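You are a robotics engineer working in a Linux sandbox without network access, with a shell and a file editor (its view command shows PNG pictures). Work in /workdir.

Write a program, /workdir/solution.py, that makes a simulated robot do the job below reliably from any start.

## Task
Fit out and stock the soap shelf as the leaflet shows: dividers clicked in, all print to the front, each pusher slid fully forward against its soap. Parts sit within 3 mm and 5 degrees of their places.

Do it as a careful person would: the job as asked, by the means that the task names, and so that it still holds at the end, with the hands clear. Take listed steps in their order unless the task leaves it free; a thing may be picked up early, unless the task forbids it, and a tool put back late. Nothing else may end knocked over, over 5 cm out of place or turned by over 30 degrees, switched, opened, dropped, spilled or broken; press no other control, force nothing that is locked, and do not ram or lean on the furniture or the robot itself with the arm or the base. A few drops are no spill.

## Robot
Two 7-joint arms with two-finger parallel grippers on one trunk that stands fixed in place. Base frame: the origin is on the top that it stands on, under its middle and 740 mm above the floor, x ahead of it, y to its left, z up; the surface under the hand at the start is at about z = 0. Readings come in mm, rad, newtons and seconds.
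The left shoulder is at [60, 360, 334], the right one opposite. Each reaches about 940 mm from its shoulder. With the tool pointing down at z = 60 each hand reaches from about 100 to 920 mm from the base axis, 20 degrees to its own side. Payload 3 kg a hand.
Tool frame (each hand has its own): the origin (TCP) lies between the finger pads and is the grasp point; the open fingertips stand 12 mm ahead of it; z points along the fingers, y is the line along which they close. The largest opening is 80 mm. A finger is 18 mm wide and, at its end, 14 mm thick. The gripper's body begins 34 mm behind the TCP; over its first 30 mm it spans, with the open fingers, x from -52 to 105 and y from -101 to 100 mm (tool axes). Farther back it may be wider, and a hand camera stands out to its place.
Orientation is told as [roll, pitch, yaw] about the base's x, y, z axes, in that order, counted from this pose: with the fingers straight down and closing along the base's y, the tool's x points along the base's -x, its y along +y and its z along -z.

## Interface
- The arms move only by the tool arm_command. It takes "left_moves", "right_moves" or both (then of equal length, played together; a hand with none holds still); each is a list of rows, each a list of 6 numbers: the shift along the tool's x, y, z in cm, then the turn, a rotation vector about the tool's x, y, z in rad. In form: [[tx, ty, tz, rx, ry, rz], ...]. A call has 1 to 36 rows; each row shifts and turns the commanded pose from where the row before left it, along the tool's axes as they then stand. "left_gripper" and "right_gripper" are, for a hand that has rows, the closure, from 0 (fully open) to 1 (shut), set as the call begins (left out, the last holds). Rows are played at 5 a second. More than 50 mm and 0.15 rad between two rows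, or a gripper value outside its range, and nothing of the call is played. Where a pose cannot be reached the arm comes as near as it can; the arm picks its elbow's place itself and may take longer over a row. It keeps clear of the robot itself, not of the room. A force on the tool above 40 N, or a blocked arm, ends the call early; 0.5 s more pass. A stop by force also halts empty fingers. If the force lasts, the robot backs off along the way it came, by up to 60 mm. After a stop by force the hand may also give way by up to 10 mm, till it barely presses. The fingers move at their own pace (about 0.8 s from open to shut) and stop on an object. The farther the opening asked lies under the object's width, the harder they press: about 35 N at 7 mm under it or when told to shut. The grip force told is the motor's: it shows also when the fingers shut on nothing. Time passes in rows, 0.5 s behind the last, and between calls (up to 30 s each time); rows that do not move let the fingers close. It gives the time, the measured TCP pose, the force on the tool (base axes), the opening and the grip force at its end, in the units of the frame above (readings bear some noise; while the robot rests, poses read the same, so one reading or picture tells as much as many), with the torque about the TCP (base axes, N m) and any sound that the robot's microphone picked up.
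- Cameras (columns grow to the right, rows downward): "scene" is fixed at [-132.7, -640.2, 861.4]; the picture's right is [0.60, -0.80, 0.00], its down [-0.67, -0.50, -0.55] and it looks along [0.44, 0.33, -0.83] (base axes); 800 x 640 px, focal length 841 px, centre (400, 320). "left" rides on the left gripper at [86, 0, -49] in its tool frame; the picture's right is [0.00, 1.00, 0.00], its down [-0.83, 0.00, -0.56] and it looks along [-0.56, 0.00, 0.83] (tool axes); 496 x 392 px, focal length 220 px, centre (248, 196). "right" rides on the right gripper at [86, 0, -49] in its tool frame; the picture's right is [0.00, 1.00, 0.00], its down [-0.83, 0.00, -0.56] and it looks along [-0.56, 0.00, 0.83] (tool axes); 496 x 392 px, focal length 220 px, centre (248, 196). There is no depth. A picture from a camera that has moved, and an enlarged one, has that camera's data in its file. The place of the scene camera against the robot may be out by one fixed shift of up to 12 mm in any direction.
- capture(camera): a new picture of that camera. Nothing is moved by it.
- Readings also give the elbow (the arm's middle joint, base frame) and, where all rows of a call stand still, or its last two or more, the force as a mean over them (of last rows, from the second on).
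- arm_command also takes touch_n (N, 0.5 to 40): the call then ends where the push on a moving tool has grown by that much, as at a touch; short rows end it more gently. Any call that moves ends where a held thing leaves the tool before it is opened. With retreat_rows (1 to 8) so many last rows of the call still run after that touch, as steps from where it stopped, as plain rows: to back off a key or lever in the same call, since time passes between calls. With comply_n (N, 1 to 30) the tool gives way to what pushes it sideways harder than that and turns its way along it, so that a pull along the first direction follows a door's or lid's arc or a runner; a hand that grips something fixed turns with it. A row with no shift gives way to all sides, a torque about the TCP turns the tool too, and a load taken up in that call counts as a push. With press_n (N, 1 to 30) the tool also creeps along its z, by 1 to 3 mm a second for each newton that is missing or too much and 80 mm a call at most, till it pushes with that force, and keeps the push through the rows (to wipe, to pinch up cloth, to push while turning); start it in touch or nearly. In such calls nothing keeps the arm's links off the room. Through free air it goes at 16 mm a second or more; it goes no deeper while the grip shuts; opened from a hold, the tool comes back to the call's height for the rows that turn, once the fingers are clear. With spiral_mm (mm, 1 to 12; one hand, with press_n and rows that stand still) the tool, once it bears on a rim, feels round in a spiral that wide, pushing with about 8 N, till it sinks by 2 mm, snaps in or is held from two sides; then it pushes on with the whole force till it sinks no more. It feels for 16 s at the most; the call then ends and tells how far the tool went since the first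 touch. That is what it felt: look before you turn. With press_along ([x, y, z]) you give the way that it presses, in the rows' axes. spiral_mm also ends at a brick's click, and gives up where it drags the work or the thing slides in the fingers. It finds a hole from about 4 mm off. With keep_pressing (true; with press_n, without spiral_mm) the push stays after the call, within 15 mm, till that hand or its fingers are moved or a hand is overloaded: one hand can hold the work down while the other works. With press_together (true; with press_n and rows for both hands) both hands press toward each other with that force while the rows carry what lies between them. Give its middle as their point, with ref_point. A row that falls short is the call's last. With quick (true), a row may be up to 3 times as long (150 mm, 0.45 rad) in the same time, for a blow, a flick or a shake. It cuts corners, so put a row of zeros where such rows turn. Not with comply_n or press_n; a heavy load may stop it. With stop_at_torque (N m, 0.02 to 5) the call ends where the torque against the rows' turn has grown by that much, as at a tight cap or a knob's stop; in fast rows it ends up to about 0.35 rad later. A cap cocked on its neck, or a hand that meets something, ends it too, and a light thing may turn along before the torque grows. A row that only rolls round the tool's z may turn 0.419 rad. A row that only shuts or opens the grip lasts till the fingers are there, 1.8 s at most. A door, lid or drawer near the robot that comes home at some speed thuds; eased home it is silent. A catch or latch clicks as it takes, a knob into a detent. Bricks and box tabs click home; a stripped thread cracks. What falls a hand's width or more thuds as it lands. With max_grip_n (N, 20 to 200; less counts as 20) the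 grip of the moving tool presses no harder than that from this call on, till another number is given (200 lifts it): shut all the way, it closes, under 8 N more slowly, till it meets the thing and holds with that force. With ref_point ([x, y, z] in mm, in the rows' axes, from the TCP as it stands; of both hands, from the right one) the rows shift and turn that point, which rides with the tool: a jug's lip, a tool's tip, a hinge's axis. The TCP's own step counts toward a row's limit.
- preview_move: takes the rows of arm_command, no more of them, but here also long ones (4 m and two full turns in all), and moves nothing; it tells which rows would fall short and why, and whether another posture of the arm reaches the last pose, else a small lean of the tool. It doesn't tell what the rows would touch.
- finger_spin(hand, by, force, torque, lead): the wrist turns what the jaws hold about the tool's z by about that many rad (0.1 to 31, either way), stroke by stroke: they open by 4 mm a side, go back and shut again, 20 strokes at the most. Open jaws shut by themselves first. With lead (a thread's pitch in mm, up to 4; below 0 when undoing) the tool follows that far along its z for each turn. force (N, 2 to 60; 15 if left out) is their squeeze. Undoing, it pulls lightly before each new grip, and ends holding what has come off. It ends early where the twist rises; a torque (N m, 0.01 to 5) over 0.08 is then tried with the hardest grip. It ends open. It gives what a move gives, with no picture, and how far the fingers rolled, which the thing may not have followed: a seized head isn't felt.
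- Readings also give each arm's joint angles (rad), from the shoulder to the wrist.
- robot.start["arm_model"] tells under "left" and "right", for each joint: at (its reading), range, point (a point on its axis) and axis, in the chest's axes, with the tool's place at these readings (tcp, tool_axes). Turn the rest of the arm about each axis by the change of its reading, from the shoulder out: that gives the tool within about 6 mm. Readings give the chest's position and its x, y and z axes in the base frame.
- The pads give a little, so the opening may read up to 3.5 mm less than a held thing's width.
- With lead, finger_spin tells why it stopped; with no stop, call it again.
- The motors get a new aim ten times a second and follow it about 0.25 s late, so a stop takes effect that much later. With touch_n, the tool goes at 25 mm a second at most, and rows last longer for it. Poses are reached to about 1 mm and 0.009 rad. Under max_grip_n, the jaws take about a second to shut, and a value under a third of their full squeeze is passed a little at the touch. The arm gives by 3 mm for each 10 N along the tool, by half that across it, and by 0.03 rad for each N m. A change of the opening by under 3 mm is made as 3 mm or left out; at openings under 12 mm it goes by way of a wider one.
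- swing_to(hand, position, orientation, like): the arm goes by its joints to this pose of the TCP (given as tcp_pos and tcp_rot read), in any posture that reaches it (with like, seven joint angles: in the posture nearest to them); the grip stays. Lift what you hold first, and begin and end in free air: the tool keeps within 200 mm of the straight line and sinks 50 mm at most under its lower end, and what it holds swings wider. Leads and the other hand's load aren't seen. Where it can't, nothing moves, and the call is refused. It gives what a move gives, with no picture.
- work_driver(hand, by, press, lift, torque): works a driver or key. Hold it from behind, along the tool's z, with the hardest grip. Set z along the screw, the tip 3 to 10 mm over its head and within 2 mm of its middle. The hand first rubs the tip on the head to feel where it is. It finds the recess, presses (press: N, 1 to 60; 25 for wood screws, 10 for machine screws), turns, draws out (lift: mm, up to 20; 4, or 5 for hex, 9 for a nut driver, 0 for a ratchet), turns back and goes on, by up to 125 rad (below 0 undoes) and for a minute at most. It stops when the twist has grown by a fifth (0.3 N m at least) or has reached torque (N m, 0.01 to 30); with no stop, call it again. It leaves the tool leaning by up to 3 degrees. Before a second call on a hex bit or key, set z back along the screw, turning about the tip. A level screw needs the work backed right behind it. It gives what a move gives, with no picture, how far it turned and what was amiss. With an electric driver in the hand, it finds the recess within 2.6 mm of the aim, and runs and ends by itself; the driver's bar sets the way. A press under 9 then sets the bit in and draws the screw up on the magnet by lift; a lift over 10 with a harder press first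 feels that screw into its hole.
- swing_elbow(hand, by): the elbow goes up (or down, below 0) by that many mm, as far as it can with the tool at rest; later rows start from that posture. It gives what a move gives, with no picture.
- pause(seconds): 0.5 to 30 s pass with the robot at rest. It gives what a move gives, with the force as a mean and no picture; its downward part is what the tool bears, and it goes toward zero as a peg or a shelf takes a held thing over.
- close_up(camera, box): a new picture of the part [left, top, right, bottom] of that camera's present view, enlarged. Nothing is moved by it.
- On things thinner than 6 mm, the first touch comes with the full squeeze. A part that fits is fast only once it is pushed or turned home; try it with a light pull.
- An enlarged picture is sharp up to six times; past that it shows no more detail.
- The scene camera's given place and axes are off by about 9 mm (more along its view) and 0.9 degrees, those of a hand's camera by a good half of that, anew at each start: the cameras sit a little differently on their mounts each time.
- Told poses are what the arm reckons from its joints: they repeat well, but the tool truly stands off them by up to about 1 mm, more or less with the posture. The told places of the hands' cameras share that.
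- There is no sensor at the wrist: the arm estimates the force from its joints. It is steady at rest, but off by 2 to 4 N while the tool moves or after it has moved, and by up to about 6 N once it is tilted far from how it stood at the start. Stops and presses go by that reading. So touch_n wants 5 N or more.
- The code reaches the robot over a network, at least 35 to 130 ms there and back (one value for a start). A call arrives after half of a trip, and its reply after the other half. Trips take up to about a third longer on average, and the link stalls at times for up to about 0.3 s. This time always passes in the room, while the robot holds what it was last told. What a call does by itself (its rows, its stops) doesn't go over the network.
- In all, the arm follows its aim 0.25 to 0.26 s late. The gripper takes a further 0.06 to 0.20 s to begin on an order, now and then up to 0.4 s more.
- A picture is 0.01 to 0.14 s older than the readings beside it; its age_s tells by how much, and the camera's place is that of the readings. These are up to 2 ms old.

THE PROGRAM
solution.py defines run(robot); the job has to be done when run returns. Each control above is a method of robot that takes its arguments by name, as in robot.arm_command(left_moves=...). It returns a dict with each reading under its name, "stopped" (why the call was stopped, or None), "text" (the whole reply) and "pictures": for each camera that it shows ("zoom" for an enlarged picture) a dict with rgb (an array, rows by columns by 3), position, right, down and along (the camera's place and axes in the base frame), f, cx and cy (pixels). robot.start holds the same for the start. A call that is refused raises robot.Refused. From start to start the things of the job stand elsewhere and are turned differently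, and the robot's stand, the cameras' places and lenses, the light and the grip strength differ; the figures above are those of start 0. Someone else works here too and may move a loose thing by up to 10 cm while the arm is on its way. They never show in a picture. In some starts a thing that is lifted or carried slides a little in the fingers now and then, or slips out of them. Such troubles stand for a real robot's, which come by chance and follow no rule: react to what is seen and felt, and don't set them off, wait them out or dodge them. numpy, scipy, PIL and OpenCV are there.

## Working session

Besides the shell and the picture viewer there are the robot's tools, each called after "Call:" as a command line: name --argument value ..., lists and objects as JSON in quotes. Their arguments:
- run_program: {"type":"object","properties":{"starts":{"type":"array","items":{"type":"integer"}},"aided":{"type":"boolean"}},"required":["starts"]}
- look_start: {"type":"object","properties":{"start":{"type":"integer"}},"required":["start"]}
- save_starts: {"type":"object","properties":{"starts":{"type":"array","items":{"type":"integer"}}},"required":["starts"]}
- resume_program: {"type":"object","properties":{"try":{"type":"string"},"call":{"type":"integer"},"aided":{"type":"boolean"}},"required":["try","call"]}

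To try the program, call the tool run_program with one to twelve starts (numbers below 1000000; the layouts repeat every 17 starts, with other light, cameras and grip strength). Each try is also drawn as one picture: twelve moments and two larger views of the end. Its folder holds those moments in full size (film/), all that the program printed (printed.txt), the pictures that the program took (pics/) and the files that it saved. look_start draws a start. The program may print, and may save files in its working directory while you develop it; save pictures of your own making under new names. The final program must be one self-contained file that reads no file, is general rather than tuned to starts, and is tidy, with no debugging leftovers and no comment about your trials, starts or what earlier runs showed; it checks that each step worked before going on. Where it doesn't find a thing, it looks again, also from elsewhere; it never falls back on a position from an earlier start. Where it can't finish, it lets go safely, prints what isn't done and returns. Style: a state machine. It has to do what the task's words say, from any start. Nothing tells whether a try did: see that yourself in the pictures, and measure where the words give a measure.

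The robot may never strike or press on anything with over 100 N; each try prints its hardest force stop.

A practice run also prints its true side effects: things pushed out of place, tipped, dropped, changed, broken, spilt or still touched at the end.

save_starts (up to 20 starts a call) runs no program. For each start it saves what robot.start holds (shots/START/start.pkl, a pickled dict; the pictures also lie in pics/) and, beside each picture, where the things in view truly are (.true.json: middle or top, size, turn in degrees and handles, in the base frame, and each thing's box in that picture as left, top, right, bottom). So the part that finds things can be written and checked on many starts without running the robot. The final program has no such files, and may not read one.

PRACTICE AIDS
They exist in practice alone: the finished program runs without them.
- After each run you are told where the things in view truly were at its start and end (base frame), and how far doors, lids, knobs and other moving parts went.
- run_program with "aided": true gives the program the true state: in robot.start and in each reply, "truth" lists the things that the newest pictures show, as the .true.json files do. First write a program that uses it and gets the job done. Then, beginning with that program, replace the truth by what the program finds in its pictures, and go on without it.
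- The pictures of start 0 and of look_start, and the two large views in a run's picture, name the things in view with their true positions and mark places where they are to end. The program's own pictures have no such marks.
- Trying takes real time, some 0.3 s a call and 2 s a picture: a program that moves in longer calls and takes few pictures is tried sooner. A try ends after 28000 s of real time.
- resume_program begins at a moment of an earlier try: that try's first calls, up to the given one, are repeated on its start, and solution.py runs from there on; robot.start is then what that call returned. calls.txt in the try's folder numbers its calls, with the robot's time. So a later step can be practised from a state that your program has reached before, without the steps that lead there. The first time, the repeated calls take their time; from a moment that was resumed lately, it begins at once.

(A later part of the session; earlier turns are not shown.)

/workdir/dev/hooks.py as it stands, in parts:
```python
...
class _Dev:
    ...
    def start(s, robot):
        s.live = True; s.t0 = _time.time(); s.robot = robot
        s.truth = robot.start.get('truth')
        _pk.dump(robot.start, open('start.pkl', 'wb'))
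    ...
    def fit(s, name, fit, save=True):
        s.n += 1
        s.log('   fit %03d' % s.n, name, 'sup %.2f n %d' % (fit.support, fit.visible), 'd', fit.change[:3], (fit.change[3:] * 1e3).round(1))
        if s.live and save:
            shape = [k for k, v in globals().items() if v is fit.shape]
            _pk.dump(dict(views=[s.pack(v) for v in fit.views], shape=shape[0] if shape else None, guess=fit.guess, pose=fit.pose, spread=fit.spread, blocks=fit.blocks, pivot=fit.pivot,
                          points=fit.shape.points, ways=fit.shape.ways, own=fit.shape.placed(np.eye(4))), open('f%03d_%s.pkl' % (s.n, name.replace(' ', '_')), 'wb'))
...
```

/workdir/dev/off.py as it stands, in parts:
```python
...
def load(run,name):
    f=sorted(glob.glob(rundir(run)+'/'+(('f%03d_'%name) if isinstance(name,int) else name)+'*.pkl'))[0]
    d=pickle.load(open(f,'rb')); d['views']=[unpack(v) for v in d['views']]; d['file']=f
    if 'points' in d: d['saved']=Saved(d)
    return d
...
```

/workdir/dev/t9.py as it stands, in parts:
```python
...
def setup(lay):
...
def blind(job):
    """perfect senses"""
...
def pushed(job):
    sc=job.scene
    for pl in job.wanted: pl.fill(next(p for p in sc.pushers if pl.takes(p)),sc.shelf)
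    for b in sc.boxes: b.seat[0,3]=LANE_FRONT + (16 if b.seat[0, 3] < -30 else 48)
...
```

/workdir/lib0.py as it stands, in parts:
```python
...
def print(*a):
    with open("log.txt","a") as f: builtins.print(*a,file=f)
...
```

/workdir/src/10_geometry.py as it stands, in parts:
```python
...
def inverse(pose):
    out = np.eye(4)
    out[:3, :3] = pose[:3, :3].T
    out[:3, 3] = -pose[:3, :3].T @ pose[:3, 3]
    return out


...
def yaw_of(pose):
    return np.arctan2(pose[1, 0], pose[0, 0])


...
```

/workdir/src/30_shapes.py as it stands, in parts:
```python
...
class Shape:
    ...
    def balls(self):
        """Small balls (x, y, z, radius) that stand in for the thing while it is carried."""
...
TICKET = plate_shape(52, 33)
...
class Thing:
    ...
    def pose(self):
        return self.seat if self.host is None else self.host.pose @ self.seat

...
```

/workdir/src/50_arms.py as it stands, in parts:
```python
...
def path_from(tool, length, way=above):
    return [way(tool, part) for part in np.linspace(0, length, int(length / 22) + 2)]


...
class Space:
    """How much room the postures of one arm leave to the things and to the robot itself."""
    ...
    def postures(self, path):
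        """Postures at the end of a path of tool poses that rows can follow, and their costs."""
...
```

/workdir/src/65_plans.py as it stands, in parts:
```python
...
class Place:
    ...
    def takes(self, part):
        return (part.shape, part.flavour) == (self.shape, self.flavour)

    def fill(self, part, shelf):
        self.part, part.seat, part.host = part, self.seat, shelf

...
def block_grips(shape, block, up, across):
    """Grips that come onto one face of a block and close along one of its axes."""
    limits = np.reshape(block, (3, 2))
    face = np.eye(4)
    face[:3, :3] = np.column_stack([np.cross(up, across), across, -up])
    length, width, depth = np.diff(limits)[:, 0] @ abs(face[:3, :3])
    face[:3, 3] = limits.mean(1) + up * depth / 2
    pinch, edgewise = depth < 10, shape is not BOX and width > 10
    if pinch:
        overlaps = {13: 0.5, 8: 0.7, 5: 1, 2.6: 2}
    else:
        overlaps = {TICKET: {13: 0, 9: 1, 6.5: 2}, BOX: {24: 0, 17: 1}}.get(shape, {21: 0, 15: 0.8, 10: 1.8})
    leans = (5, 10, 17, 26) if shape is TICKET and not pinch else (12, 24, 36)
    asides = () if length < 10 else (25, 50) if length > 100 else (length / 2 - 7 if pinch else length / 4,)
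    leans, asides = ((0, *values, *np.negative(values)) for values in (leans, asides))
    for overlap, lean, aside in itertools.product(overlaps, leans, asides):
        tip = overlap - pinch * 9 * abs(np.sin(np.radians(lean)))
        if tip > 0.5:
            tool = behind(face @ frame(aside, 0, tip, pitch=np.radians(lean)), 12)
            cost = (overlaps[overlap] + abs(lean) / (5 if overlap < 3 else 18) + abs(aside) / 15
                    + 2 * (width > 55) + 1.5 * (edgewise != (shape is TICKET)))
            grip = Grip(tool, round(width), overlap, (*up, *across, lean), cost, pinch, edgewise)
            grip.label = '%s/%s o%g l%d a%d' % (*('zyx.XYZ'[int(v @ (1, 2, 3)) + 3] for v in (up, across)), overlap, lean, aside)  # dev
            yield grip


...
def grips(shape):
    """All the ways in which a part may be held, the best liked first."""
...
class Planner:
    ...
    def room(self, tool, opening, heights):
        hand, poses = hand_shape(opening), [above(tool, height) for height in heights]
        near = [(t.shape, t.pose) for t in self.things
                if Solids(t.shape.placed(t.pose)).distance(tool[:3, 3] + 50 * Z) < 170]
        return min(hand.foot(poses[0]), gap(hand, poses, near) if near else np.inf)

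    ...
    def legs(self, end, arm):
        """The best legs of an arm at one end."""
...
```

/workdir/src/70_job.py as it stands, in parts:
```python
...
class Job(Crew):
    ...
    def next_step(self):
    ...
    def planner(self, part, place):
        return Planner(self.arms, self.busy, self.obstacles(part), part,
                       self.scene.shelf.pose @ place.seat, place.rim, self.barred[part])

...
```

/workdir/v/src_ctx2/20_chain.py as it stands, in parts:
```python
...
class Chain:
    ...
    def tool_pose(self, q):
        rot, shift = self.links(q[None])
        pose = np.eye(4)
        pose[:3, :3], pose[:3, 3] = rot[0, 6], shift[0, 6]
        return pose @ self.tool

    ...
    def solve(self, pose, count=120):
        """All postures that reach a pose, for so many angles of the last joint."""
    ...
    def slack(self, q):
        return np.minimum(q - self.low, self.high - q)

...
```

```bash
cd /workdir && sed -i 's/TICKET: {13: 0, 9: 1, 6.5: 2}/TICKET: {13: 0, 9: 1, 5: 2}/' src/65_plans.py && cd dev && export OMP_NUM_THREADS=1 OPENBLAS_NUM_THREADS=1 && (timeout 570 python3 t9.py 0 1 2 3 4 5 6 7 > /tmp/a.txt 2>&1 & timeout 570 python3 t9.py 8 9 10 11 12 13 14 15 16 > /tmp/b.txt 2>&1; wait; cat /tmp/a.txt /tmp/b.txt)
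```

```text
0 33s hops 121 
    rose soap: ['r Z/x o17 l-12 a0 2.2 low50', 'r Z/x o17 l-12 a0 0.8'] 2s
    lemon ticket: ['r Z/Y o5 l0 a0 0.8', 'r Z/Y o5 l0 a0 5.4 s6'] 5s
1 27s hops 125 
    ocean ticket: ['r Z/y o9 l10 a0 7.9 low32', 'r Z/y o9 l10 a0 3.1'] 6s
2 36s hops 121 
    ocean ticket: ['r Z/Y o13 l-10 a0 3.5 low62', 'r Z/Y o13 l-10 a0 3.5'] 6s
    lemon ticket: ['r Z/Y o5 l0 a0 2.2', 'r Z/Y o5 l0 a0 5.4 s6'] 6s
3 35s hops 132 
    lemon soap: ['l Z/X o17 l12 a0 2.3 low50', 'l Z/X o17 l12 a0 0.8'] 2s
    rose ticket: ['r Z/y o9 l10 a0 2.9 low62', 'r Z/y o9 l10 a0 1.9'] 10s
    ocean ticket: ['r Z/Y o13 l-10 a0 3.5 low62', 'r Z/Y o13 l-10 a0 3.5'] 6s
    lemon ticket: ['r Z/Y o5 l0 a0 1.0', 'r Z/Y o5 l0 a0 5.4 s6'] 5s
4 90s hops 85 
    FAIL the right arm finds no way to its rest [] [174. 104.] 6s
    FAIL the right arm finds no way to its rest [] [197. 178.] 7s
    FAIL the right arm finds no way to its rest [] [ 448. -151.] 1s
    FAIL the right arm finds no way to its rest [] [282. 248.] 1s
    FAIL the right arm finds no way to its rest [] [410. 244.] 1s
    FAIL no grip serves for the ocean ticket [] [ 153. -560.] 17s
    lemon ticket: ['r Z/Y o5 l-10 a0 3.0', 'r Z/Y o5 l-10 a0 9.9 s6 low61'] 6s
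5 46s hops 109 
    ocean ticket: ['l Z/Y o5 l0 a0 4.1 low62', 'l Z/Y o5 l0 a0 3.1 s6'] 6s
    lemon ticket: ['l Z/Y o5 l0 a0 0.0', 'l Z/Y o5 l0 a0 5.4 s6'] 6s
6 111s hops 170 
    ocean soap: ['l Z/X o24 l24 a0 1.2', 'l Z/X o24 l24 a0 4.3 low98'] 6s
    ocean soap: ['l Z/y o17 l0 a0 1.7', 'r Y/X o24 l0 a0 0.0', 'l Z/X o17 l0 a0 0.8', 'l Z/X o17 l0 a0 0.8'] 6s
    rose ticket: ['r Z/Y o13 l-10 a0 4.2 low62', 'r Z/Y o13 l-10 a0 3.0'] 11s
    FAIL no grip has served for the ocean ticket [] [ 141. -613.] 18s
    lemon ticket: ['r Z/Y o5 l-5 a0 3.2', 'NOWAY carry', 'l z/Y o13 l0 a0 0.0', 'r Z/Y o5 l-10 a0 9.9 s6 low61', 'r Z/Y o5 l-10 a0 9.9 s6 low61'] 12s
7 31s hops 116 
    ocean ticket: ['r Z/Y o9 l-10 a0 5.8 low62', 'r Z/Y o9 l-10 a0 3.5'] 5s
    lemon ticket: ['r Z/y o5 l10 a0 2.7', 'r Z/y o5 l10 a0 5.1 s6'] 5s
8 35s hops 117 
Traceback (most recent call last):
  File "/workdir/dev/t9.py", line 59, in <module>
    one(job,out)
    ~~~^^^^^^^^^
  File "/workdir/dev/t9.py", line 36, in one
    nx=st()
  File "/workdir/src/70_job.py", line 141, in choose
    planners = [(self.planner(part, place), place)
                 ~~~~~~~~~~~~^^^^^^^^^^^^^
  File "/workdir/src/70_job.py", line 132, in planner
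    return Planner(self.arms, self.busy, self.obstacles(part), part,
  File "/workdir/src/65_plans.py", line 124, in __init__
    lies_on = part.host.shape.height if part.stands() and part.host else part.shape.foot(part.pose)
                                                                         ~~~~~~~~~~~~~~~^^^^^^^^^^^
  File "/workdir/src/30_shapes.py", line 71, in foot
    return apply(pose, self.hull)[:, 2].min()
           ~~~~~^^^^^^^^^^^^^^^^^
  File "/workdir/src/10_geometry.py", line 50, in apply
    return np.asarray(points, float) @ pose[:3, :3].T + pose[:3, 3]
                                       ~~~~^^^^^^^^
TypeError: 'NoneType' object is not subscriptable
```

```bash
cd /workdir/dev && cat > t25.py <<'EOF'
from t9 import *
lay=int(sys.argv[1]); fl=sys.argv[2]
job=setup(lay); blind(job); sc=job.scene
for step in job.steps[:4]:
    for pl in step: pl.fill(next(p for p in sc.parts if pl.takes(p) and p.host is not sc.shelf),sc.shelf)
job.next_step(); pushed(job); job.next_step()
pl=next(p for p in itertools.chain(*job.steps) if p.name==fl+' ticket'); part=next(p for p in sc.parts if pl.takes(p))
P=job.planner(part,pl); print(part.pose[:3,3],np.degrees(yaw_of(part.pose)))
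for end in('take','give'):
  for arm in job.arms:
    L=P.legs(end,arm); print(end,arm.side,len(L),[(round(c,1),l.grip.label,round(l.lift)) for c,l in L[:8]])
arm=job.arms[1]
for g in grips(TICKET):
    if g.kind[:3]==(0,0,1) and g.overlap==13 and ' a0' in g.label:
        tool=part.pose@g.tool; q=arm.chain.solve(tool)
        sp=Space(arm,P.things,arm.balls(g.wide,TICKET,inverse(g.tool)),P.rests[arm])
        if len(q):
            sl=arm.chain.slack(q).min(1); r=sp.room(q,hand=False); k=(np.minimum(sl*100,r)).argmax()
            print(g.label,P.fit('take',g),len(q),'slack %.2f room %.0f'%(sl[k],r[k]),q[k],[len(sp.postures(path_from(tool,h))[1]) for h in(32,62,121)])
        else: print(g.label,'none')
EOF
python3 t25.py 4 ocean; python3 t25.py 6 ocean
```

```text
[ 153. -560.    4.] -4.0
take left 0 []
take right 40 [(np.float64(4.4), 'Z/Y o13 l-10 a0', 121), (np.float64(4.4), 'Z/y o13 l10 a0', 121), (np.float64(4.7), 'Z/y o9 l10 a0', 121), (np.float64(4.8), 'Z/Y o9 l-10 a0', 121), (np.float64(5.2), 'Z/Y o9 l26 a0', 121), (np.float64(5.7), 'Z/X o9 l26 a0', 121), (np.float64(5.7), 'Z/y o9 l-26 a0', 121), (np.float64(5.7), 'Z/y o13 l-10 a0', 62)]
give left 0 []
give right 0 []
Z/Y o13 l0 a0 (np.float32(0.0), 68, 0) 115 slack 0.28 room 95 [-1.08  0.29 -0.26  2.75 -2.56 -0.13  1.31] [26, 2, 0]
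Z/y o13 l0 a0 (np.float32(0.0), 68, 0) 119 slack 0.29 room 95 [-1.08  0.29 -0.25  2.75 -2.57 -0.13 -1.82] [30, 2, 0]
Z/Y o13 l5 a0 (np.float32(0.38730526), 68, 0) 119 slack 0.32 room 92 [-0.65  0.35 -0.59  2.72 -2.53 -0.2   1.4 ] [71, 31, 0]
Z/Y o13 l-5 a0 (np.float32(0.3915527), 68, 0) 92 slack 0.26 room 97 [-1.6   0.28  0.16  2.78 -2.59 -0.08  1.21] [17, 6, 0]
Z/y o13 l5 a0 (np.float32(0.3915527), 68, 0) 106 slack 0.26 room 97 [-1.6   0.28  0.16  2.78 -2.6  -0.08 -1.92] [27, 5, 0]
Z/y o13 l-5 a0 (np.float32(0.38730526), 68, 0) 118 slack 0.32 room 92 [-0.65  0.35 -0.58  2.72 -2.55 -0.2  -1.72] [72, 38, 0]
Z/Y o13 l10 a0 (np.float32(0.778512), 68, 0) 100 slack 0.31 room 88 [-0.91  0.37  0.11  2.68  2.52 -0.27 -3.26] [54, 40, 0]
Z/Y o13 l-10 a0 (np.float32(0.7791934), 68, 0) 102 slack 0.24 room 72 [-2.06  0.34  0.48  2.8  -2.6  -0.04  1.07] [36, 23, 19]
Z/y o13 l10 a0 (np.float32(0.7791934), 68, 0) 121 slack 0.24 room 78 [ 1.34 -0.29 -2.48  2.8   2.61 -0.04 -0.57] [50, 23, 17]
Z/y o13 l-10 a0 (np.float32(0.778512), 68, 0) 97 slack 0.31 room 88 [-0.9   0.37  0.1   2.68  2.53 -0.27 -0.14] [55, 42, 0]
Z/Y o13 l17 a0 (np.float32(1.3156593), 68, 0) 76 slack 0.21 room 83 [-0.74  0.45 -0.01  2.6   2.62 -0.37 -3.31] [32, 15, 0]
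Z/Y o13 l-17 a0 (np.float32(1.3042493), 68, 0) 91 slack 0.23 room 55 [ 0.7  -0.46 -2.46  2.81 -2.61 -0.01  0.87] [48, 38, 0]
Z/y o13 l17 a0 (np.float32(1.3042493), 68, 0) 116 slack 0.23 room 55 [ 0.7  -0.46 -2.46  2.81 -2.62 -0.01 -2.25] [70, 45, 4]
Z/y o13 l-17 a0 (np.float32(1.3156593), 68, 0) 77 slack 0.21 room 83 [-0.19  0.57 -0.82  2.6  -2.63 -0.37 -1.39] [33, 14, 0]
Z/Y o13 l26 a0 (np.float32(1.9572775), 68, 0) 94 slack 0.13 room 46 [ 0.37 -1.38 -1.85  2.9  -1.71  1.76  0.2 ] [17, 7, 5]
Z/Y o13 l-26 a0 (np.float32(1.9103062), 68, 0) 93 slack 0.24 room 56 [ 0.44 -0.63 -2.43  2.8  -2.62 -0.03  0.63] [46, 27, 0]
Z/y o13 l26 a0 (np.float32(1.9103062), 68, 0) 110 slack 0.23 room 60 [ 0.56 -0.56 -2.11  2.8   2.63 -0.03 -1.05] [65, 39, 12]
Z/y o13 l-26 a0 (np.float32(1.9572775), 68, 0) 74 slack 0.14 room 47 [ 0.42 -1.2  -1.84  2.9  -1.63  1.59 -2.93] [19, 9, 6]
Z/X o13 l0 a0 (np.float32(0.0), 17, 0) 101 slack 0.28 room 95 [-1.19  0.29  0.26  2.75  2.56 -0.13 -1.87] [26, 0, 0]
Z/x o13 l0 a0 (np.float32(0.0), 17, 0) 98 slack 0.29 room 95 [-1.19  0.29  0.25  2.75  2.57 -0.13  1.26] [28, 2, 0]
Z/X o13 l5 a0 (np.float32(0.39220047), 17, 0) 100 slack 0.33 room 95 [-1.55  0.37  0.55  2.7   2.52 -0.24 -1.92] [60, 39, 0]
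Z/X o13 l-5 a0 (np.float32(0.39220047), 17, 0) 69 slack 0.24 room 83 [-1.1   0.24 -0.19  2.8  -2.62 -0.03 -3.31] [10, 0, 0]
Z/x o13 l5 a0 (np.float32(0.39220047), 17, 0) 71 slack 0.24 room 83 [-0.67  0.26 -0.19  2.8   2.62 -0.03  1.31] [10, 0, 0]
Z/x o13 l-5 a0 (np.float32(0.39220047), 17, 0) 112 slack 0.33 room 95 [-1.02  0.35 -0.35  2.7  -2.51 -0.24 -0.33] [86, 55, 0]
Z/X o13 l10 a0 (np.float32(0.7814169), 17, 0) 88 slack 0.24 room 93 [ 1.45 -0.45 -2.53  2.62  2.62 -0.34 -2.11] [47, 26, 0]
Z/X o13 l-10 a0 (np.float32(0.7814169), 17, 0) 63 slack 0.19 room 63 [-1.04  0.2  -0.2   2.85 -2.66  0.07 -3.21] [24, 0, 0]
Z/x o13 l10 a0 (np.float32(0.7814169), 17, 0) 72 slack 0.19 room 46 [-0.13  0.3  -0.62  2.85  2.66  0.07  1.4 ] [40, 6, 4]
Z/x o13 l-10 a0 (np.float32(0.7814169), 17, 0) 100 slack 0.24 room 93 [-1.05  0.41 -0.31  2.62 -2.6  -0.34 -0.23] [60, 35, 0]
Z/X o13 l17 a0 (np.float32(1.3156729), 17, 0) 94 slack 0.12 room 72 [-2.37 -1.52  1.89  2.92  1.72  1.71 -0.52] [25, 5, 5]
Z/X o13 l-17 a0 (np.float32(1.3156729), 17, 0) 76 slack 0.13 room 36 [ 2.49 -0.17  2.67  2.91 -2.73  0.19 -3.02] [9, 0, 0]
Z/x o13 l17 a0 (np.float32(1.3156729), 17, 0) 72 slack 0.13 room 36 [ 2.47 -0.16  2.69  2.91 -2.72  0.19  0.1 ] [9, 0, 0]
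Z/x o13 l-17 a0 (np.float32(1.3156729), 17, 0) 89 slack 0.12 room 36 [-0.15 -1.59 -1.96  2.92 -1.67  1.59 -1.87] [21, 2, 2]
Z/X o13 l26 a0 (np.float32(1.9726706), 17, 0) 64 slack 0.22 room 87 [ 0.48  1.11 -1.29  2.82  1.41  1.42 -0.57] [40, 36, 36]
Z/X o13 l-26 a0 (np.float32(1.9726706), 17, 0) 53 slack 0.07 room 7 [ 0.09  0.25 -0.98  2.97 -2.75  0.31 -2.73] [0, 0, 0]
Z/x o13 l26 a0 (np.float32(1.9726706), 17, 0) 34 slack 0.07 room 7 [ 0.08  0.24 -0.97  2.97 -2.74  0.32  0.39] [0, 0, 0]
Z/x o13 l-26 a0 (np.float32(1.9726706), 17, 0) 58 slack 0.21 room 86 [ 0.02 -1.33 -1.93  2.82 -1.38  1.36 -1.92] [36, 29, 32]
[ 141. -613.    4.] 13.0
take left 0 []
take right 40 [(np.float64(4.3), 'Z/Y o13 l5 a0', 121), (np.float64(4.3), 'Z/y o13 l-5 a0', 121), (np.float64(4.3), 'Z/x o9 l-17 a0', 121), (np.float64(4.3), 'Z/X o9 l17 a0', 121), (np.float64(4.4), 'Z/X o9 l26 a0', 121), (np.float64(4.4), 'Z/x o9 l-26 a0', 121), (np.float64(4.5), 'Z/Y o13 l0 a0', 62), (np.float64(4.5), 'Z/y o13 l0 a0', 62)]
give left 0 []
give right 0 []
Z/Y o13 l0 a0 (np.float32(0.0), 68, 0) 136 slack 0.35 room 95 [-1.04  0.36 -0.39  2.62 -2.5  -0.23  0.87] [77, 47, 0]
Z/y o13 l0 a0 (np.float32(0.0), 68, 0) 138 slack 0.35 room 95 [-1.05  0.36 -0.38  2.62 -2.51 -0.23 -2.25] [100, 80, 0]
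Z/Y o13 l5 a0 (np.float32(0.38730526), 68, 0) 139 slack 0.33 room 92 [ 2.42 -0.41  2.52  2.61 -2.49 -0.24  0.97] [70, 36, 4]
Z/Y o13 l-5 a0 (np.float32(0.3915527), 68, 0) 129 slack 0.35 room 99 [-1.39  0.36 -0.13  2.62 -2.51 -0.22  0.78] [70, 43, 0]
Z/y o13 l5 a0 (np.float32(0.3915527), 68, 0) 133 slack 0.35 room 99 [-1.78  0.39  0.61  2.62  2.5  -0.22 -0.81] [98, 77, 0]
Z/y o13 l-5 a0 (np.float32(0.38730526), 68, 0) 129 slack 0.33 room 92 [-1.18  0.37  0.17  2.61  2.5  -0.24 -0.62] [88, 58, 2]
Z/Y o13 l10 a0 (np.float32(0.778512), 68, 0) 122 slack 0.30 room 88 [-0.48  0.48 -0.78  2.59 -2.52 -0.27  1.11] [54, 34, 5]
Z/Y o13 l-10 a0 (np.float32(0.7791934), 68, 0) 137 slack 0.34 room 102 [-1.69  0.39  0.08  2.62 -2.51 -0.23  0.68] [63, 39, 0]
Z/y o13 l10 a0 (np.float32(0.7791934), 68, 0) 134 slack 0.34 room 102 [ 1.09 -0.45 -2.36  2.62  2.49 -0.23 -0.91] [91, 72, 0]
Z/y o13 l-10 a0 (np.float32(0.778512), 68, 0) 113 slack 0.30 room 88 [-0.48  0.48 -0.77  2.59 -2.54 -0.27 -2.01] [70, 53, 6]
Z/Y o13 l17 a0 (np.float32(1.3156593), 68, 0) 100 slack 0.25 room 83 [-0.24  0.6  -0.89  2.55 -2.57 -0.32  1.31] [60, 30, 8]
Z/Y o13 l-17 a0 (np.float32(1.3042493), 68, 0) 139 slack 0.31 room 107 [-1.99  0.46  0.28  2.59 -2.53 -0.26  0.59] [73, 51, 4]
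Z/y o13 l17 a0 (np.float32(1.3042493), 68, 0) 143 slack 0.31 room 107 [-1.99  0.46  0.29  2.59 -2.54 -0.26 -2.54] [97, 70, 4]
Z/y o13 l-17 a0 (np.float32(1.3156593), 68, 0) 95 slack 0.25 room 83 [-0.24  0.6  -0.89  2.55 -2.58 -0.32 -1.82] [55, 37, 6]
Z/Y o13 l26 a0 (np.float32(1.9572775), 68, 0) 96 slack 0.17 room 75 [-0.06  0.76 -0.91  2.48 -2.69 -0.4   1.6 ] [54, 25, 13]
Z/Y o13 l-26 a0 (np.float32(1.9103062), 68, 0) 147 slack 0.25 room 105 [-2.23  0.58  0.42  2.54 -2.61 -0.33  0.54] [74, 56, 6]
Z/y o13 l26 a0 (np.float32(1.9103062), 68, 0) 158 slack 0.24 room 105 [ 0.6  -0.75 -2.15  2.54  2.58 -0.33 -1.34] [86, 59, 8]
Z/y o13 l-26 a0 (np.float32(1.9572775), 68, 0) 99 slack 0.17 room 76 [-2.31 -1.2   2.06  2.86  1.47  0.84  1.16] [68, 33, 9]
Z/X o13 l0 a0 (np.float32(0.0), 17, 0) 133 slack 0.35 room 95 [-1.49  0.36  0.4   2.62  2.48 -0.23 -2.25] [72, 49, 0]
Z/x o13 l0 a0 (np.float32(0.0), 17, 0) 129 slack 0.35 room 95 [-1.48  0.36  0.4   2.62  2.49 -0.23  0.87] [97, 76, 0]
Z/X o13 l5 a0 (np.float32(0.39220047), 17, 0) 128 slack 0.23 room 95 [-1.59  0.44  0.45  2.53  2.6  -0.34 -2.45] [49, 31, 10]
Z/X o13 l-5 a0 (np.float32(0.39220047), 17, 0) 130 slack 0.34 room 95 [-1.15  0.29  0.11  2.69  2.49 -0.09 -2.2 ] [32, 4, 0]
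Z/x o13 l5 a0 (np.float32(0.39220047), 17, 0) 111 slack 0.35 room 95 [-1.16  0.29  0.11  2.69  2.5  -0.09  0.92] [31, 7, 0]
Z/x o13 l-5 a0 (np.float32(0.39220047), 17, 0) 128 slack 0.24 room 95 [-0.99  0.43 -0.41  2.53 -2.63 -0.34 -0.52] [67, 43, 2]
Z/X o13 l10 a0 (np.float32(0.7814169), 17, 0) 105 slack 0.19 room 87 [-2.52 -1.4   1.87  2.85  1.67  1.44 -0.86] [36, 11, 11]
Z/X o13 l-10 a0 (np.float32(0.7814169), 17, 0) 101 slack 0.29 room 93 [-0.7   0.27 -0.31  2.75  2.56  0.04 -2.2 ] [61, 1, 0]
Z/x o13 l10 a0 (np.float32(0.7814169), 17, 0) 104 slack 0.29 room 93 [-1.65  0.25  0.17  2.75 -2.57  0.04 -0.71] [76, 2, 0]
Z/x o13 l-10 a0 (np.float32(0.7814169), 17, 0) 114 slack 0.19 room 60 [-0.07 -1.53 -1.89  2.85 -1.72  1.54 -2.16] [37, 5, 5]
Z/X o13 l17 a0 (np.float32(1.3156729), 17, 0) 74 slack 0.27 room 90 [ 0.52  1.37 -1.29  2.77  1.53  1.47 -0.86] [46, 38, 39]
Z/X o13 l-17 a0 (np.float32(1.3156729), 17, 0) 85 slack 0.20 room 45 [-0.11  0.34 -0.81  2.83  2.64  0.22 -2.16] [38, 0, 0]
Z/x o13 l17 a0 (np.float32(1.3156729), 17, 0) 103 slack 0.20 room 46 [-0.13  0.33 -0.8   2.83  2.65  0.22  0.97] [66, 0, 0]
Z/x o13 l-17 a0 (np.float32(1.3156729), 17, 0) 60 slack 0.27 room 90 [ 0.05 -1.44 -1.86  2.77 -1.54  1.5  -2.16] [35, 28, 28]
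Z/X o13 l26 a0 (np.float32(1.9726706), 17, 0) 64 slack 0.36 room 87 [ 0.34  1.16 -1.27  2.67  1.28  1.36 -0.81] [57, 44, 44]
Z/X o13 l-26 a0 (np.float32(1.9726706), 17, 0) 58 slack 0.10 room 13 [ 0.37  0.57 -1.07  2.94  2.75  0.46 -1.96] [0, 0, 0]
Z/x o13 l26 a0 (np.float32(1.9726706), 17, 0) 79 slack 0.10 room 13 [ 0.36  0.56 -1.07  2.94  2.76  0.46  1.16] [0, 0, 0]
Z/x o13 l-26 a0 (np.float32(1.9726706), 17, 0) 53 slack 0.37 room 87 [ 0.2  -1.26 -1.87  2.67 -1.3   1.41 -2.2 ] [48, 35, 35]
```

```bash
cd /workdir && ls runs/021_start12 runs/021_start12/film | head -40 | tr '\n' ' '; python3 - <<'EOF'
import pickle,numpy as np
s=pickle.load(open('/workdir/shots/4/start.pkl','rb'))
m=s['arm_model']['right']
print(np.round(m['range'],2).tolist()); print(np.round(m['point']).tolist())
EOF
```

```text
runs/021_start12: calls.txt f001_calibrate.pkl f002_calibrate.pkl f003_calibrate.pkl f004_calibrate.pkl f005_calibrate.pkl f006_calibrate.pkl f007_calibrate.pkl f008_calibrate.pkl f009_calibrate.pkl f010_calibrate.pkl f011_calibrate.pkl f012_calibrate.pkl f013_rack.pkl f014_stored_divider.pkl f015_held_divider.pkl f016_wide_divider.pkl f017_shelf.pkl f018_shelf.pkl f019_held_divider.pkl f020_wide_divider.pkl f021_shelf.pkl f022_placed_divider.pkl f023_rack.pkl f024_stored_divider.pkl f025_held_divider.pkl f026_shelf.pkl f027_shelf.pkl f028_held_divider.pkl f029_wide_divider.pkl f030_shelf.pkl f031_placed_divider.pkl f032_rack.pkl f033_stored_divider.pkl f034_held_divider.pkl f035_wide_divider.pkl f036_shelf.pkl f037_shelf.pkl f038_held_divider.pkl [[-2.86, 2.86], [-1.73, 1.73], [-2.86, 2.86], [0.1, 3.04], [-2.86, 2.86], [-0.58, 3.12], [-3.65, 2.08]]
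[[60.0, -360.0, 0.0], [60.0, -360.0, 0.0], [-164.0, -345.0, 223.0], [-106.0, -351.0, 281.0], [281.0, -386.0, 226.0], [281.0, -386.0, 226.0], [369.0, -393.0, 118.0]]
```

```bash
cd /workdir && ls runs/021_start12/film | head; ls runs/021_start12/*.png; cd dev; cat > t26.py <<'EOF'
from t9 import *
lay=int(sys.argv[1]); fl=sys.argv[2]
job=setup(lay); blind(job); sc=job.scene
for step in job.steps[:4]:
    for pl in step: pl.fill(next(p for p in sc.parts if pl.takes(p) and p.host is not sc.shelf),sc.shelf)
job.next_step(); pushed(job); job.next_step()
pl=next(p for p in itertools.chain(*job.steps) if p.name==fl+' ticket'); part=next(p for p in sc.parts if pl.takes(p))
P=job.planner(part,pl); L,R=job.arms
print('rest',P.rests[L])
for g in grips(TICKET):
    if g.kind[:3]==(0,0,1) and ' a0' in g.label and P.fit('give',g):
        tool=P.poses['give']@g.tool; out=[]
        for q1 in (None,0,-.45,-1.3,-1.7,-2.1,-2.5):
            rest=P.rests[L].copy()
            if q1 is not None: rest[0]=q1; rest[2]=0
            sp=Space(L,P.things,L.balls(g.wide,TICKET,inverse(g.tool)),rest); q=L.chain.solve(tool)
            out.append('%.0f/%d'%(sp.room(q,hand=False).max(),len(sp.postures(path_from(tool,61))[1])))
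        q=R.chain.solve(tool); sp=Space(R,P.things,R.balls(g.wide,TICKET,inverse(g.tool)),P.rests[R])
        print(g.label,P.fit('give',g)[2],out,'R',len(q),sp.room(q,hand=False).max(initial=-99).round(),R.chain.slack(q).min(1).max(initial=-9).round(2),[len(sp.postures(path_from(tool,h))[1]) for h in(31,61)])
EOF
python3 t26.py 4 ocean
```

```text
00_0s.png
01_25s.png
02_63s.png
03_85s.png
04_117s.png
05_165s.png
06_204s.png
07_284s.png
08_350s.png
09_434s.png
runs/021_start12/film.png
rest [ 0.02 -0.7  -0.78  2.46 -0.5   1.26  0.43]
Z/Y o13 l-10 a0 3 ['-56/0', '-57/0', '-77/0', '-63/0', '-39/0', '-14/0', '-13/0'] R 28 3.0 0.03 [0, 0]
Z/y o13 l10 a0 4 ['-55/0', '-57/0', '-77/0', '-63/0', '-39/0', '-14/0', '-13/0'] R 28 3.0 0.03 [0, 0]Traceback (most recent call last):
  File "/workdir/dev/t26.py", line 19, in <module>
    print(g.label,P.fit('give',g)[2],out,'R',len(q),sp.room(q,hand=False).max(initial=-99).round(),R.chain.slack(q).min(1).max(initial=-9).round(2),[len(sp.postures(path_from(tool,h))[1]) for h in(31,61)])
                                                    ~~~~~~~^^^^^^^^^^^^^^
  File "/workdir/src/50_arms.py", line 58, in room
    other = other.reshape(len(q), len(radii), -1)
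ValueError: cannot reshape array of size 0 into shape (0,36,newaxis)
```

View /workdir/runs/021_start12/film.png

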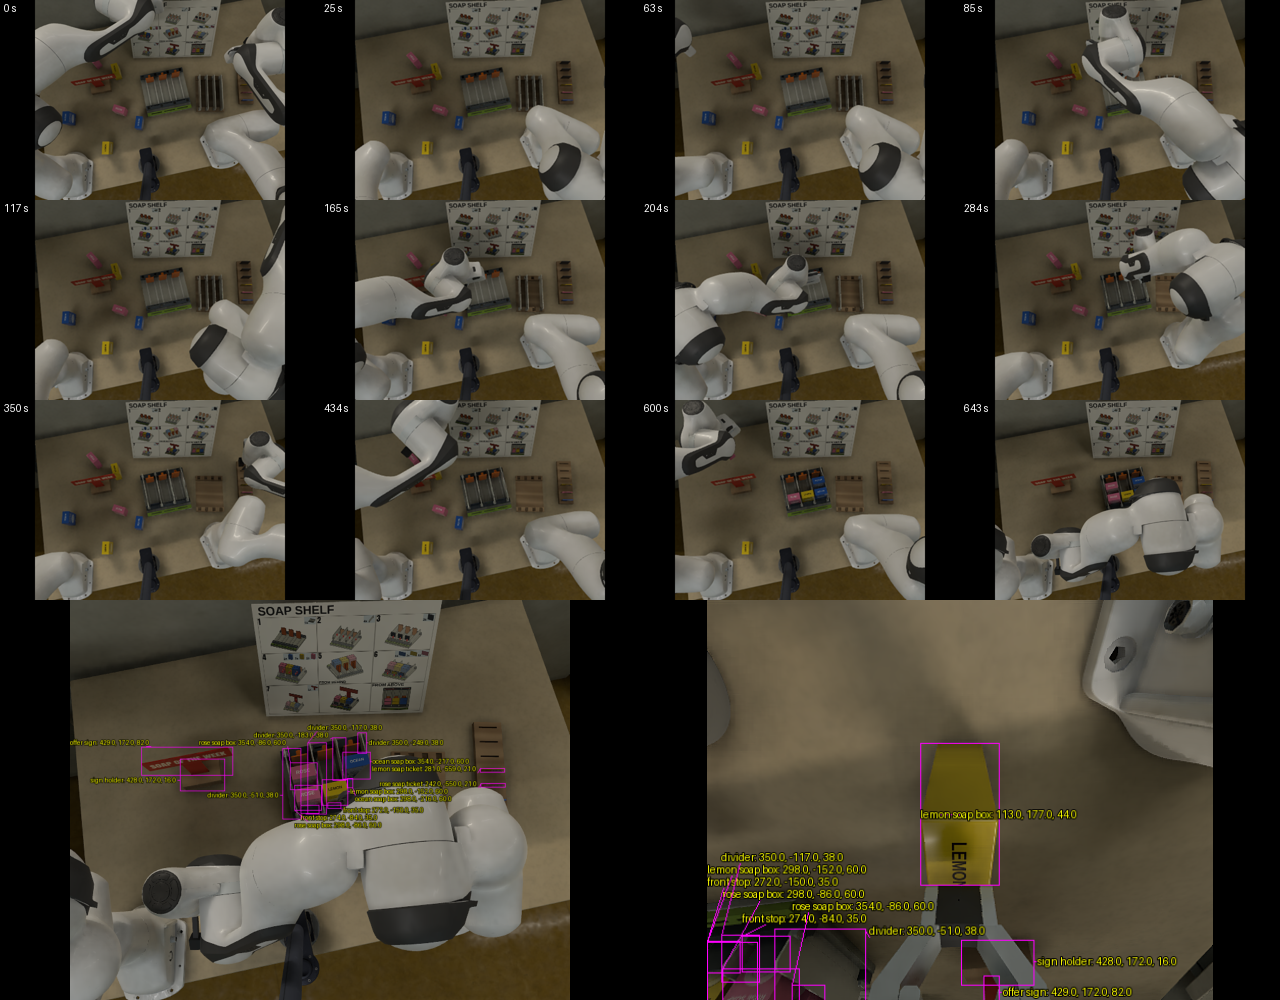

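```bash
cd /workdir/dev; sed -i 's/sp.room(q,hand=False).max(initial=-99).round()/len(q) and sp.room(q,hand=False).max().round()/' t26.py; python3 t26.py 4 ocean
```

```text
rest [ 0.02 -0.7  -0.78  2.46 -0.5   1.26  0.43]
Z/Y o13 l-10 a0 3 ['-56/0', '-57/0', '-77/0', '-63/0', '-39/0', '-14/0', '-13/0'] R 28 3.0 0.03 [0, 0]
Z/y o13 l10 a0 4 ['-55/0', '-57/0', '-77/0', '-63/0', '-39/0', '-14/0', '-13/0'] R 28 3.0 0.03 [0, 0]
Z/y o13 l17 a0 0 ['-73/0', '-74/0', '-86/0', '-58/0', '-34/0', '-23/0', '-38/0'] R 0 0 -9.0 [0, 0]
Z/Y o9 l-5 a0 6 ['-40/0', '-41/0', '-66/0', '-62/0', '-38/0', '-12/0', '7/0'] R 43 16.0 0.06 [0, 0]
Z/y o9 l5 a0 6 ['-40/0', '-41/0', '-66/0', '-62/0', '-38/0', '-12/0', '7/0'] R 45 16.0 0.06 [0, 0]
Z/Y o9 l-10 a0 0 ['-58/0', '-59/0', '-80/0', '-65/0', '-41/0', '-15/0', '-12/0'] R 24 3.0 0.02 [0, 0]
Z/y o9 l10 a0 0 ['-58/0', '-59/0', '-80/0', '-65/0', '-41/0', '-15/0', '-12/0'] R 24 3.0 0.02 [0, 0]
Z/y o9 l17 a0 0 ['-76/0', '-77/0', '-89/0', '-60/0', '-36/0', '-22/0', '-38/0'] R 0 0 -9.0 [0, 0]
Z/Y o5 l0 a0 6 ['-22/0', '-23/0', '-50/0', '-54/0', '-33/0', '-6/0', '16/0'] R 45 31.0 0.1 [0, 0]
Z/Y o5 l-5 a0 2 ['-42/0', '-43/0', '-68/0', '-64/0', '-40/0', '-13/0', '8/0'] R 48 16.0 0.06 [0, 0]
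Z/y o5 l5 a0 2 ['-42/0', '-43/0', '-68/0', '-64/0', '-40/0', '-13/0', '8/0'] R 47 16.0 0.06 [0, 0]
Z/Y o5 l-10 a0 0 ['-60/0', '-61/0', '-83/0', '-68/0', '-43/0', '-17/0', '-11/0'] R 22 -7.0 0.02 [0, 0]
Z/y o5 l10 a0 0 ['-60/0', '-61/0', '-83/0', '-68/0', '-43/0', '-17/0', '-11/0'] R 20 -8.0 0.02 [0, 0]
Z/y o5 l17 a0 0 ['-78/0', '-79/0', '-92/0', '-62/0', '-38/0', '-21/0', '-37/0'] R 0 0 -9.0 [0, 0]
```

```bash
cd /workdir/dev; cat > t27.py <<'EOF'
from t9 import *
lay=int(sys.argv[1]); fl=sys.argv[2]
job=setup(lay); blind(job); sc=job.scene
for step in job.steps[:4]:
    for pl in step: pl.fill(next(p for p in sc.parts if pl.takes(p) and p.host is not sc.shelf),sc.shelf)
job.next_step(); pushed(job); job.next_step()
pl=next(p for p in itertools.chain(*job.steps) if p.name==fl+' ticket'); part=next(p for p in sc.parts if pl.takes(p))
P=job.planner(part,pl); L,R=job.arms
for g in grips(TICKET):
    if g.label in('Z/Y o9 l-10 a0','Z/y o9 l10 a0','Z/Y o5 l0 a0','Z/y o5 l5 a0'):
        tool=P.poses['give']@g.tool; print(g.label)
        for q1,q2,q3 in ((-2.5,-.3,0),(-2.5,0,0),(-2.5,.3,0),(-2.2,0,0),(-2.2,.3,0),(-1.9,.3,0),(-2.8,.2,0),(.65,-.5,-1.8),(.65,-.9,-1.8),(.9,-.7,-2),(.4,-.7,-1.8)):
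            rest=np.array([q1,q2,q3,2.2,0,1.2,0])
            sp=Space(L,P.things,L.balls(g.wide,TICKET,inverse(g.tool)),rest); q=L.chain.solve(tool); r=sp.room(q,hand=False); k=r.argmax()
            c,rad=L.chain.balls(q[k:k+1],sp.on_tool); d=cdist(c[0],sp.other_centres)-sp.other_radii-rad[:,None]
            print('   ',(q1,q2,q3),'%.0f'%r[k],np.unravel_index(d.argmin(),d.shape),'%.0f'%d.min(),q[k],[len(sp.postures(path_from(tool,h))[1]) for h in(31,61,113)],R.chain.tool_pose(rest)[:3,3].round())
EOF
python3 t27.py 4 ocean | sed 's/np.int64//g'
```

```text
Z/Y o9 l-10 a0
    (-2.5, -0.3, 0) -12 ((14), (1)) 16 [ 2.05  0.85 -0.67  1.85  0.55  0.63  1.11] [0, 0, 0] [-318. -643.  411.]
    (-2.5, 0, 0) -12 ((14), (1)) 16 [ 2.05  0.85 -0.67  1.85  0.55  0.63  1.11] [0, 0, 0] [-320. -644.  268.]
    (-2.5, 0.3, 0) -12 ((14), (1)) 16 [ 2.05  0.85 -0.67  1.85  0.55  0.63  1.11] [0, 0, 0] [-287. -619.  131.]
    (-2.2, 0, 0) -9 ((14), (2)) 19 [ 1.55  0.69 -0.16  1.87 -0.14  0.56  1.55] [0, 0, 0] [-219. -743.  268.]
    (-2.2, 0.3, 0) -9 ((14), (2)) 19 [ 1.55  0.69 -0.16  1.87 -0.14  0.56  1.55] [0, 0, 0] [-195. -710.  131.]
    (-1.9, 0.3, 0) -28 ((14), (2)) 0 [ 1.49  0.69 -0.09  1.87 -0.21  0.57  1.6 ] [0, 0, 0] [ -80. -770.  131.]
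    (-2.8, 0.2, 0) -24 ((14), (1)) 4 [ 2.1   0.89 -0.73  1.84  0.63  0.66  1.07] [0, 0, 0] [-365. -511.  176.]
    (0.65, -0.5, -1.8) -17 ((14), (2)) 11 [-0.69 -1.39  1.9   1.77  1.32  1.09  0.78] [0, 0, 0] [ 289. -765.  225.]
    (0.65, -0.9, -1.8) -17 ((14), (2)) 11 [-0.69 -1.39  1.9   1.77  1.32  1.09  0.78] [0, 0, 0] [ 327. -736.  209.]
    (0.9, -0.7, -2) -5 ((14), (1)) 23 [ 1.73  0.72 -0.33  1.87  0.08  0.56  1.4 ] [0, 0, 0] [ 330. -712.  157.]
    (0.4, -0.7, -1.8) -33 ((14), (2)) -5 [-0.69 -1.39  1.9   1.77  1.32  1.09  0.78] [0, 0, 0] [ 203. -800.  214.]
Z/y o9 l10 a0
    (-2.5, -0.3, 0) -12 ((14), (1)) 16 [ 2.03  0.84 -0.65  1.85  0.52  0.63 -2.01] [0, 0, 0] [-318. -643.  411.]
    (-2.5, 0, 0) -12 ((14), (1)) 16 [ 2.03  0.84 -0.65  1.85  0.52  0.63 -2.01] [0, 0, 0] [-320. -644.  268.]
    (-2.5, 0.3, 0) -12 ((14), (1)) 16 [ 2.03  0.84 -0.65  1.85  0.52  0.63 -2.01] [0, 0, 0] [-287. -619.  131.]
    (-2.2, 0, 0) -9 ((14), (2)) 19 [ 1.53  0.69 -0.14  1.87 -0.16  0.56 -1.58] [0, 0, 0] [-219. -743.  268.]
    (-2.2, 0.3, 0) -9 ((14), (2)) 19 [ 1.53  0.69 -0.14  1.87 -0.16  0.56 -1.58] [0, 0, 0] [-195. -710.  131.]
    (-1.9, 0.3, 0) -28 ((14), (2)) 0 [ 1.47  0.69 -0.07  1.87 -0.24  0.57 -1.53] [0, 0, 0] [ -80. -770.  131.]
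    (-2.8, 0.2, 0) -24 ((14), (1)) 4 [ 2.09  0.88 -0.71  1.84  0.6   0.65 -2.06] [0, 0, 0] [-365. -511.  176.]
    (0.65, -0.5, -1.8) -17 ((14), (2)) 11 [ 2.09  0.88 -0.71  1.84  0.6   0.65 -2.06] [0, 0, 0] [ 289. -765.  225.]
    (0.65, -0.9, -1.8) -17 ((14), (2)) 11 [ 2.09  0.88 -0.71  1.84  0.6   0.65 -2.06] [0, 0, 0] [ 327. -736.  209.]
    (0.9, -0.7, -2) -5 ((14), (1)) 23 [ 1.71  0.72 -0.32  1.87  0.06  0.56 -1.72] [0, 0, 0] [ 330. -712.  157.]
    (0.4, -0.7, -1.8) -33 ((14), (2)) -5 [-0.71 -1.33  1.95  1.78  1.26  1.04 -2.35] [0, 0, 0] [ 203. -800.  214.]
Z/Y o5 l0 a0
    (-2.5, -0.3, 0) 21 ((14), (2)) 49 [ 1.73  0.73 -0.37  1.84  0.41  0.65  1.11] [39, 0, 0] [-318. -643.  411.]
    (-2.5, 0, 0) 21 ((14), (2)) 49 [ 1.73  0.73 -0.37  1.84  0.41  0.65  1.11] [39, 0, 0] [-320. -644.  268.]
    (-2.5, 0.3, 0) 21 ((14), (2)) 49 [ 1.73  0.73 -0.37  1.84  0.41  0.65  1.11] [39, 0, 0] [-287. -619.  131.]
    (-2.2, 0, 0) 1 ((14), (2)) 29 [ 1.73  0.73 -0.37  1.84  0.41  0.65  1.11] [0, 0, 0] [-219. -743.  268.]
    (-2.2, 0.3, 0) 1 ((14), (2)) 29 [ 1.73  0.73 -0.37  1.84  0.41  0.65  1.11] [0, 0, 0] [-195. -710.  131.]
    (-1.9, 0.3, 0) -19 ((14), (2)) 9 [ 1.73  0.73 -0.37  1.84  0.41  0.65  1.11] [0, 0, 0] [ -80. -770.  131.]
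    (-2.8, 0.2, 0) 16 ((14), (1)) 44 [ 1.8   0.75 -0.45  1.83  0.49  0.67  1.07] [39, 0, 0] [-365. -511.  176.]
    (0.65, -0.5, -1.8) 21 ((14), (2)) 49 [ 1.8   0.75 -0.45  1.83  0.49  0.67  1.07] [39, 37, 0] [ 289. -765.  225.]
    (0.65, -0.9, -1.8) 21 ((14), (2)) 49 [ 1.8   0.75 -0.45  1.83  0.49  0.67  1.07] [39, 37, 0] [ 327. -736.  209.]
    (0.9, -0.7, -2) 18 ((14), (1)) 46 [ 1.8   0.75 -0.45  1.83  0.49  0.67  1.07] [39, 39, 0] [ 330. -712.  157.]
    (0.4, -0.7, -1.8) 4 ((14), (2)) 32 [ 1.87  0.78 -0.52  1.82  0.58  0.7   1.02] [0, 0, 0] [ 203. -800.  214.]
Z/y o5 l5 a0
    (-2.5, -0.3, 0) 8 ((14), (1)) 36 [ 1.94  0.8  -0.58  1.84  0.53  0.66 -2.06] [37, 0, 0] [-318. -643.  411.]
    (-2.5, 0, 0) 8 ((14), (1)) 36 [ 1.94  0.8  -0.58  1.84  0.53  0.66 -2.06] [37, 37, 37] [-320. -644.  268.]
    (-2.5, 0.3, 0) 8 ((14), (1)) 36 [ 1.94  0.8  -0.58  1.84  0.53  0.66 -2.06] [37, 37, 37] [-287. -619.  131.]
    (-2.2, 0, 0) -6 ((14), (2)) 22 [ 1.64  0.7  -0.26  1.86  0.14  0.59 -1.82] [0, 0, 0] [-219. -743.  268.]
    (-2.2, 0.3, 0) -6 ((14), (2)) 22 [ 1.64  0.7  -0.26  1.86  0.14  0.59 -1.82] [0, 0, 0] [-195. -710.  131.]
    (-1.9, 0.3, 0) -27 ((14), (2)) 1 [ 1.58  0.69 -0.2   1.86  0.07  0.58 -1.77] [0, 0, 0] [ -80. -770.  131.]
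    (-2.8, 0.2, 0) -4 ((14), (1)) 24 [ 2.    0.83 -0.65  1.83  0.62  0.68 -2.11] [0, 0, 0] [-365. -511.  176.]
    (0.65, -0.5, -1.8) 0 ((14), (2)) 28 [ 2.    0.83 -0.65  1.83  0.62  0.68 -2.11] [0, 0, 0] [ 289. -765.  225.]
    (0.65, -0.9, -1.8) 0 ((14), (2)) 28 [ 2.    0.83 -0.65  1.83  0.62  0.68 -2.11] [0, 0, 0] [ 327. -736.  209.]
    (0.9, -0.7, -2) 6 ((14), (1)) 34 [ 1.88  0.77 -0.51  1.85  0.45  0.64 -2.01] [37, 37, 0] [ 330. -712.  157.]
    (0.4, -0.7, -1.8) -16 ((14), (2)) 12 [ 2.06  0.87 -0.72  1.82  0.7   0.72 -2.16] [0, 0, 0] [ 203. -800.  214.]
```

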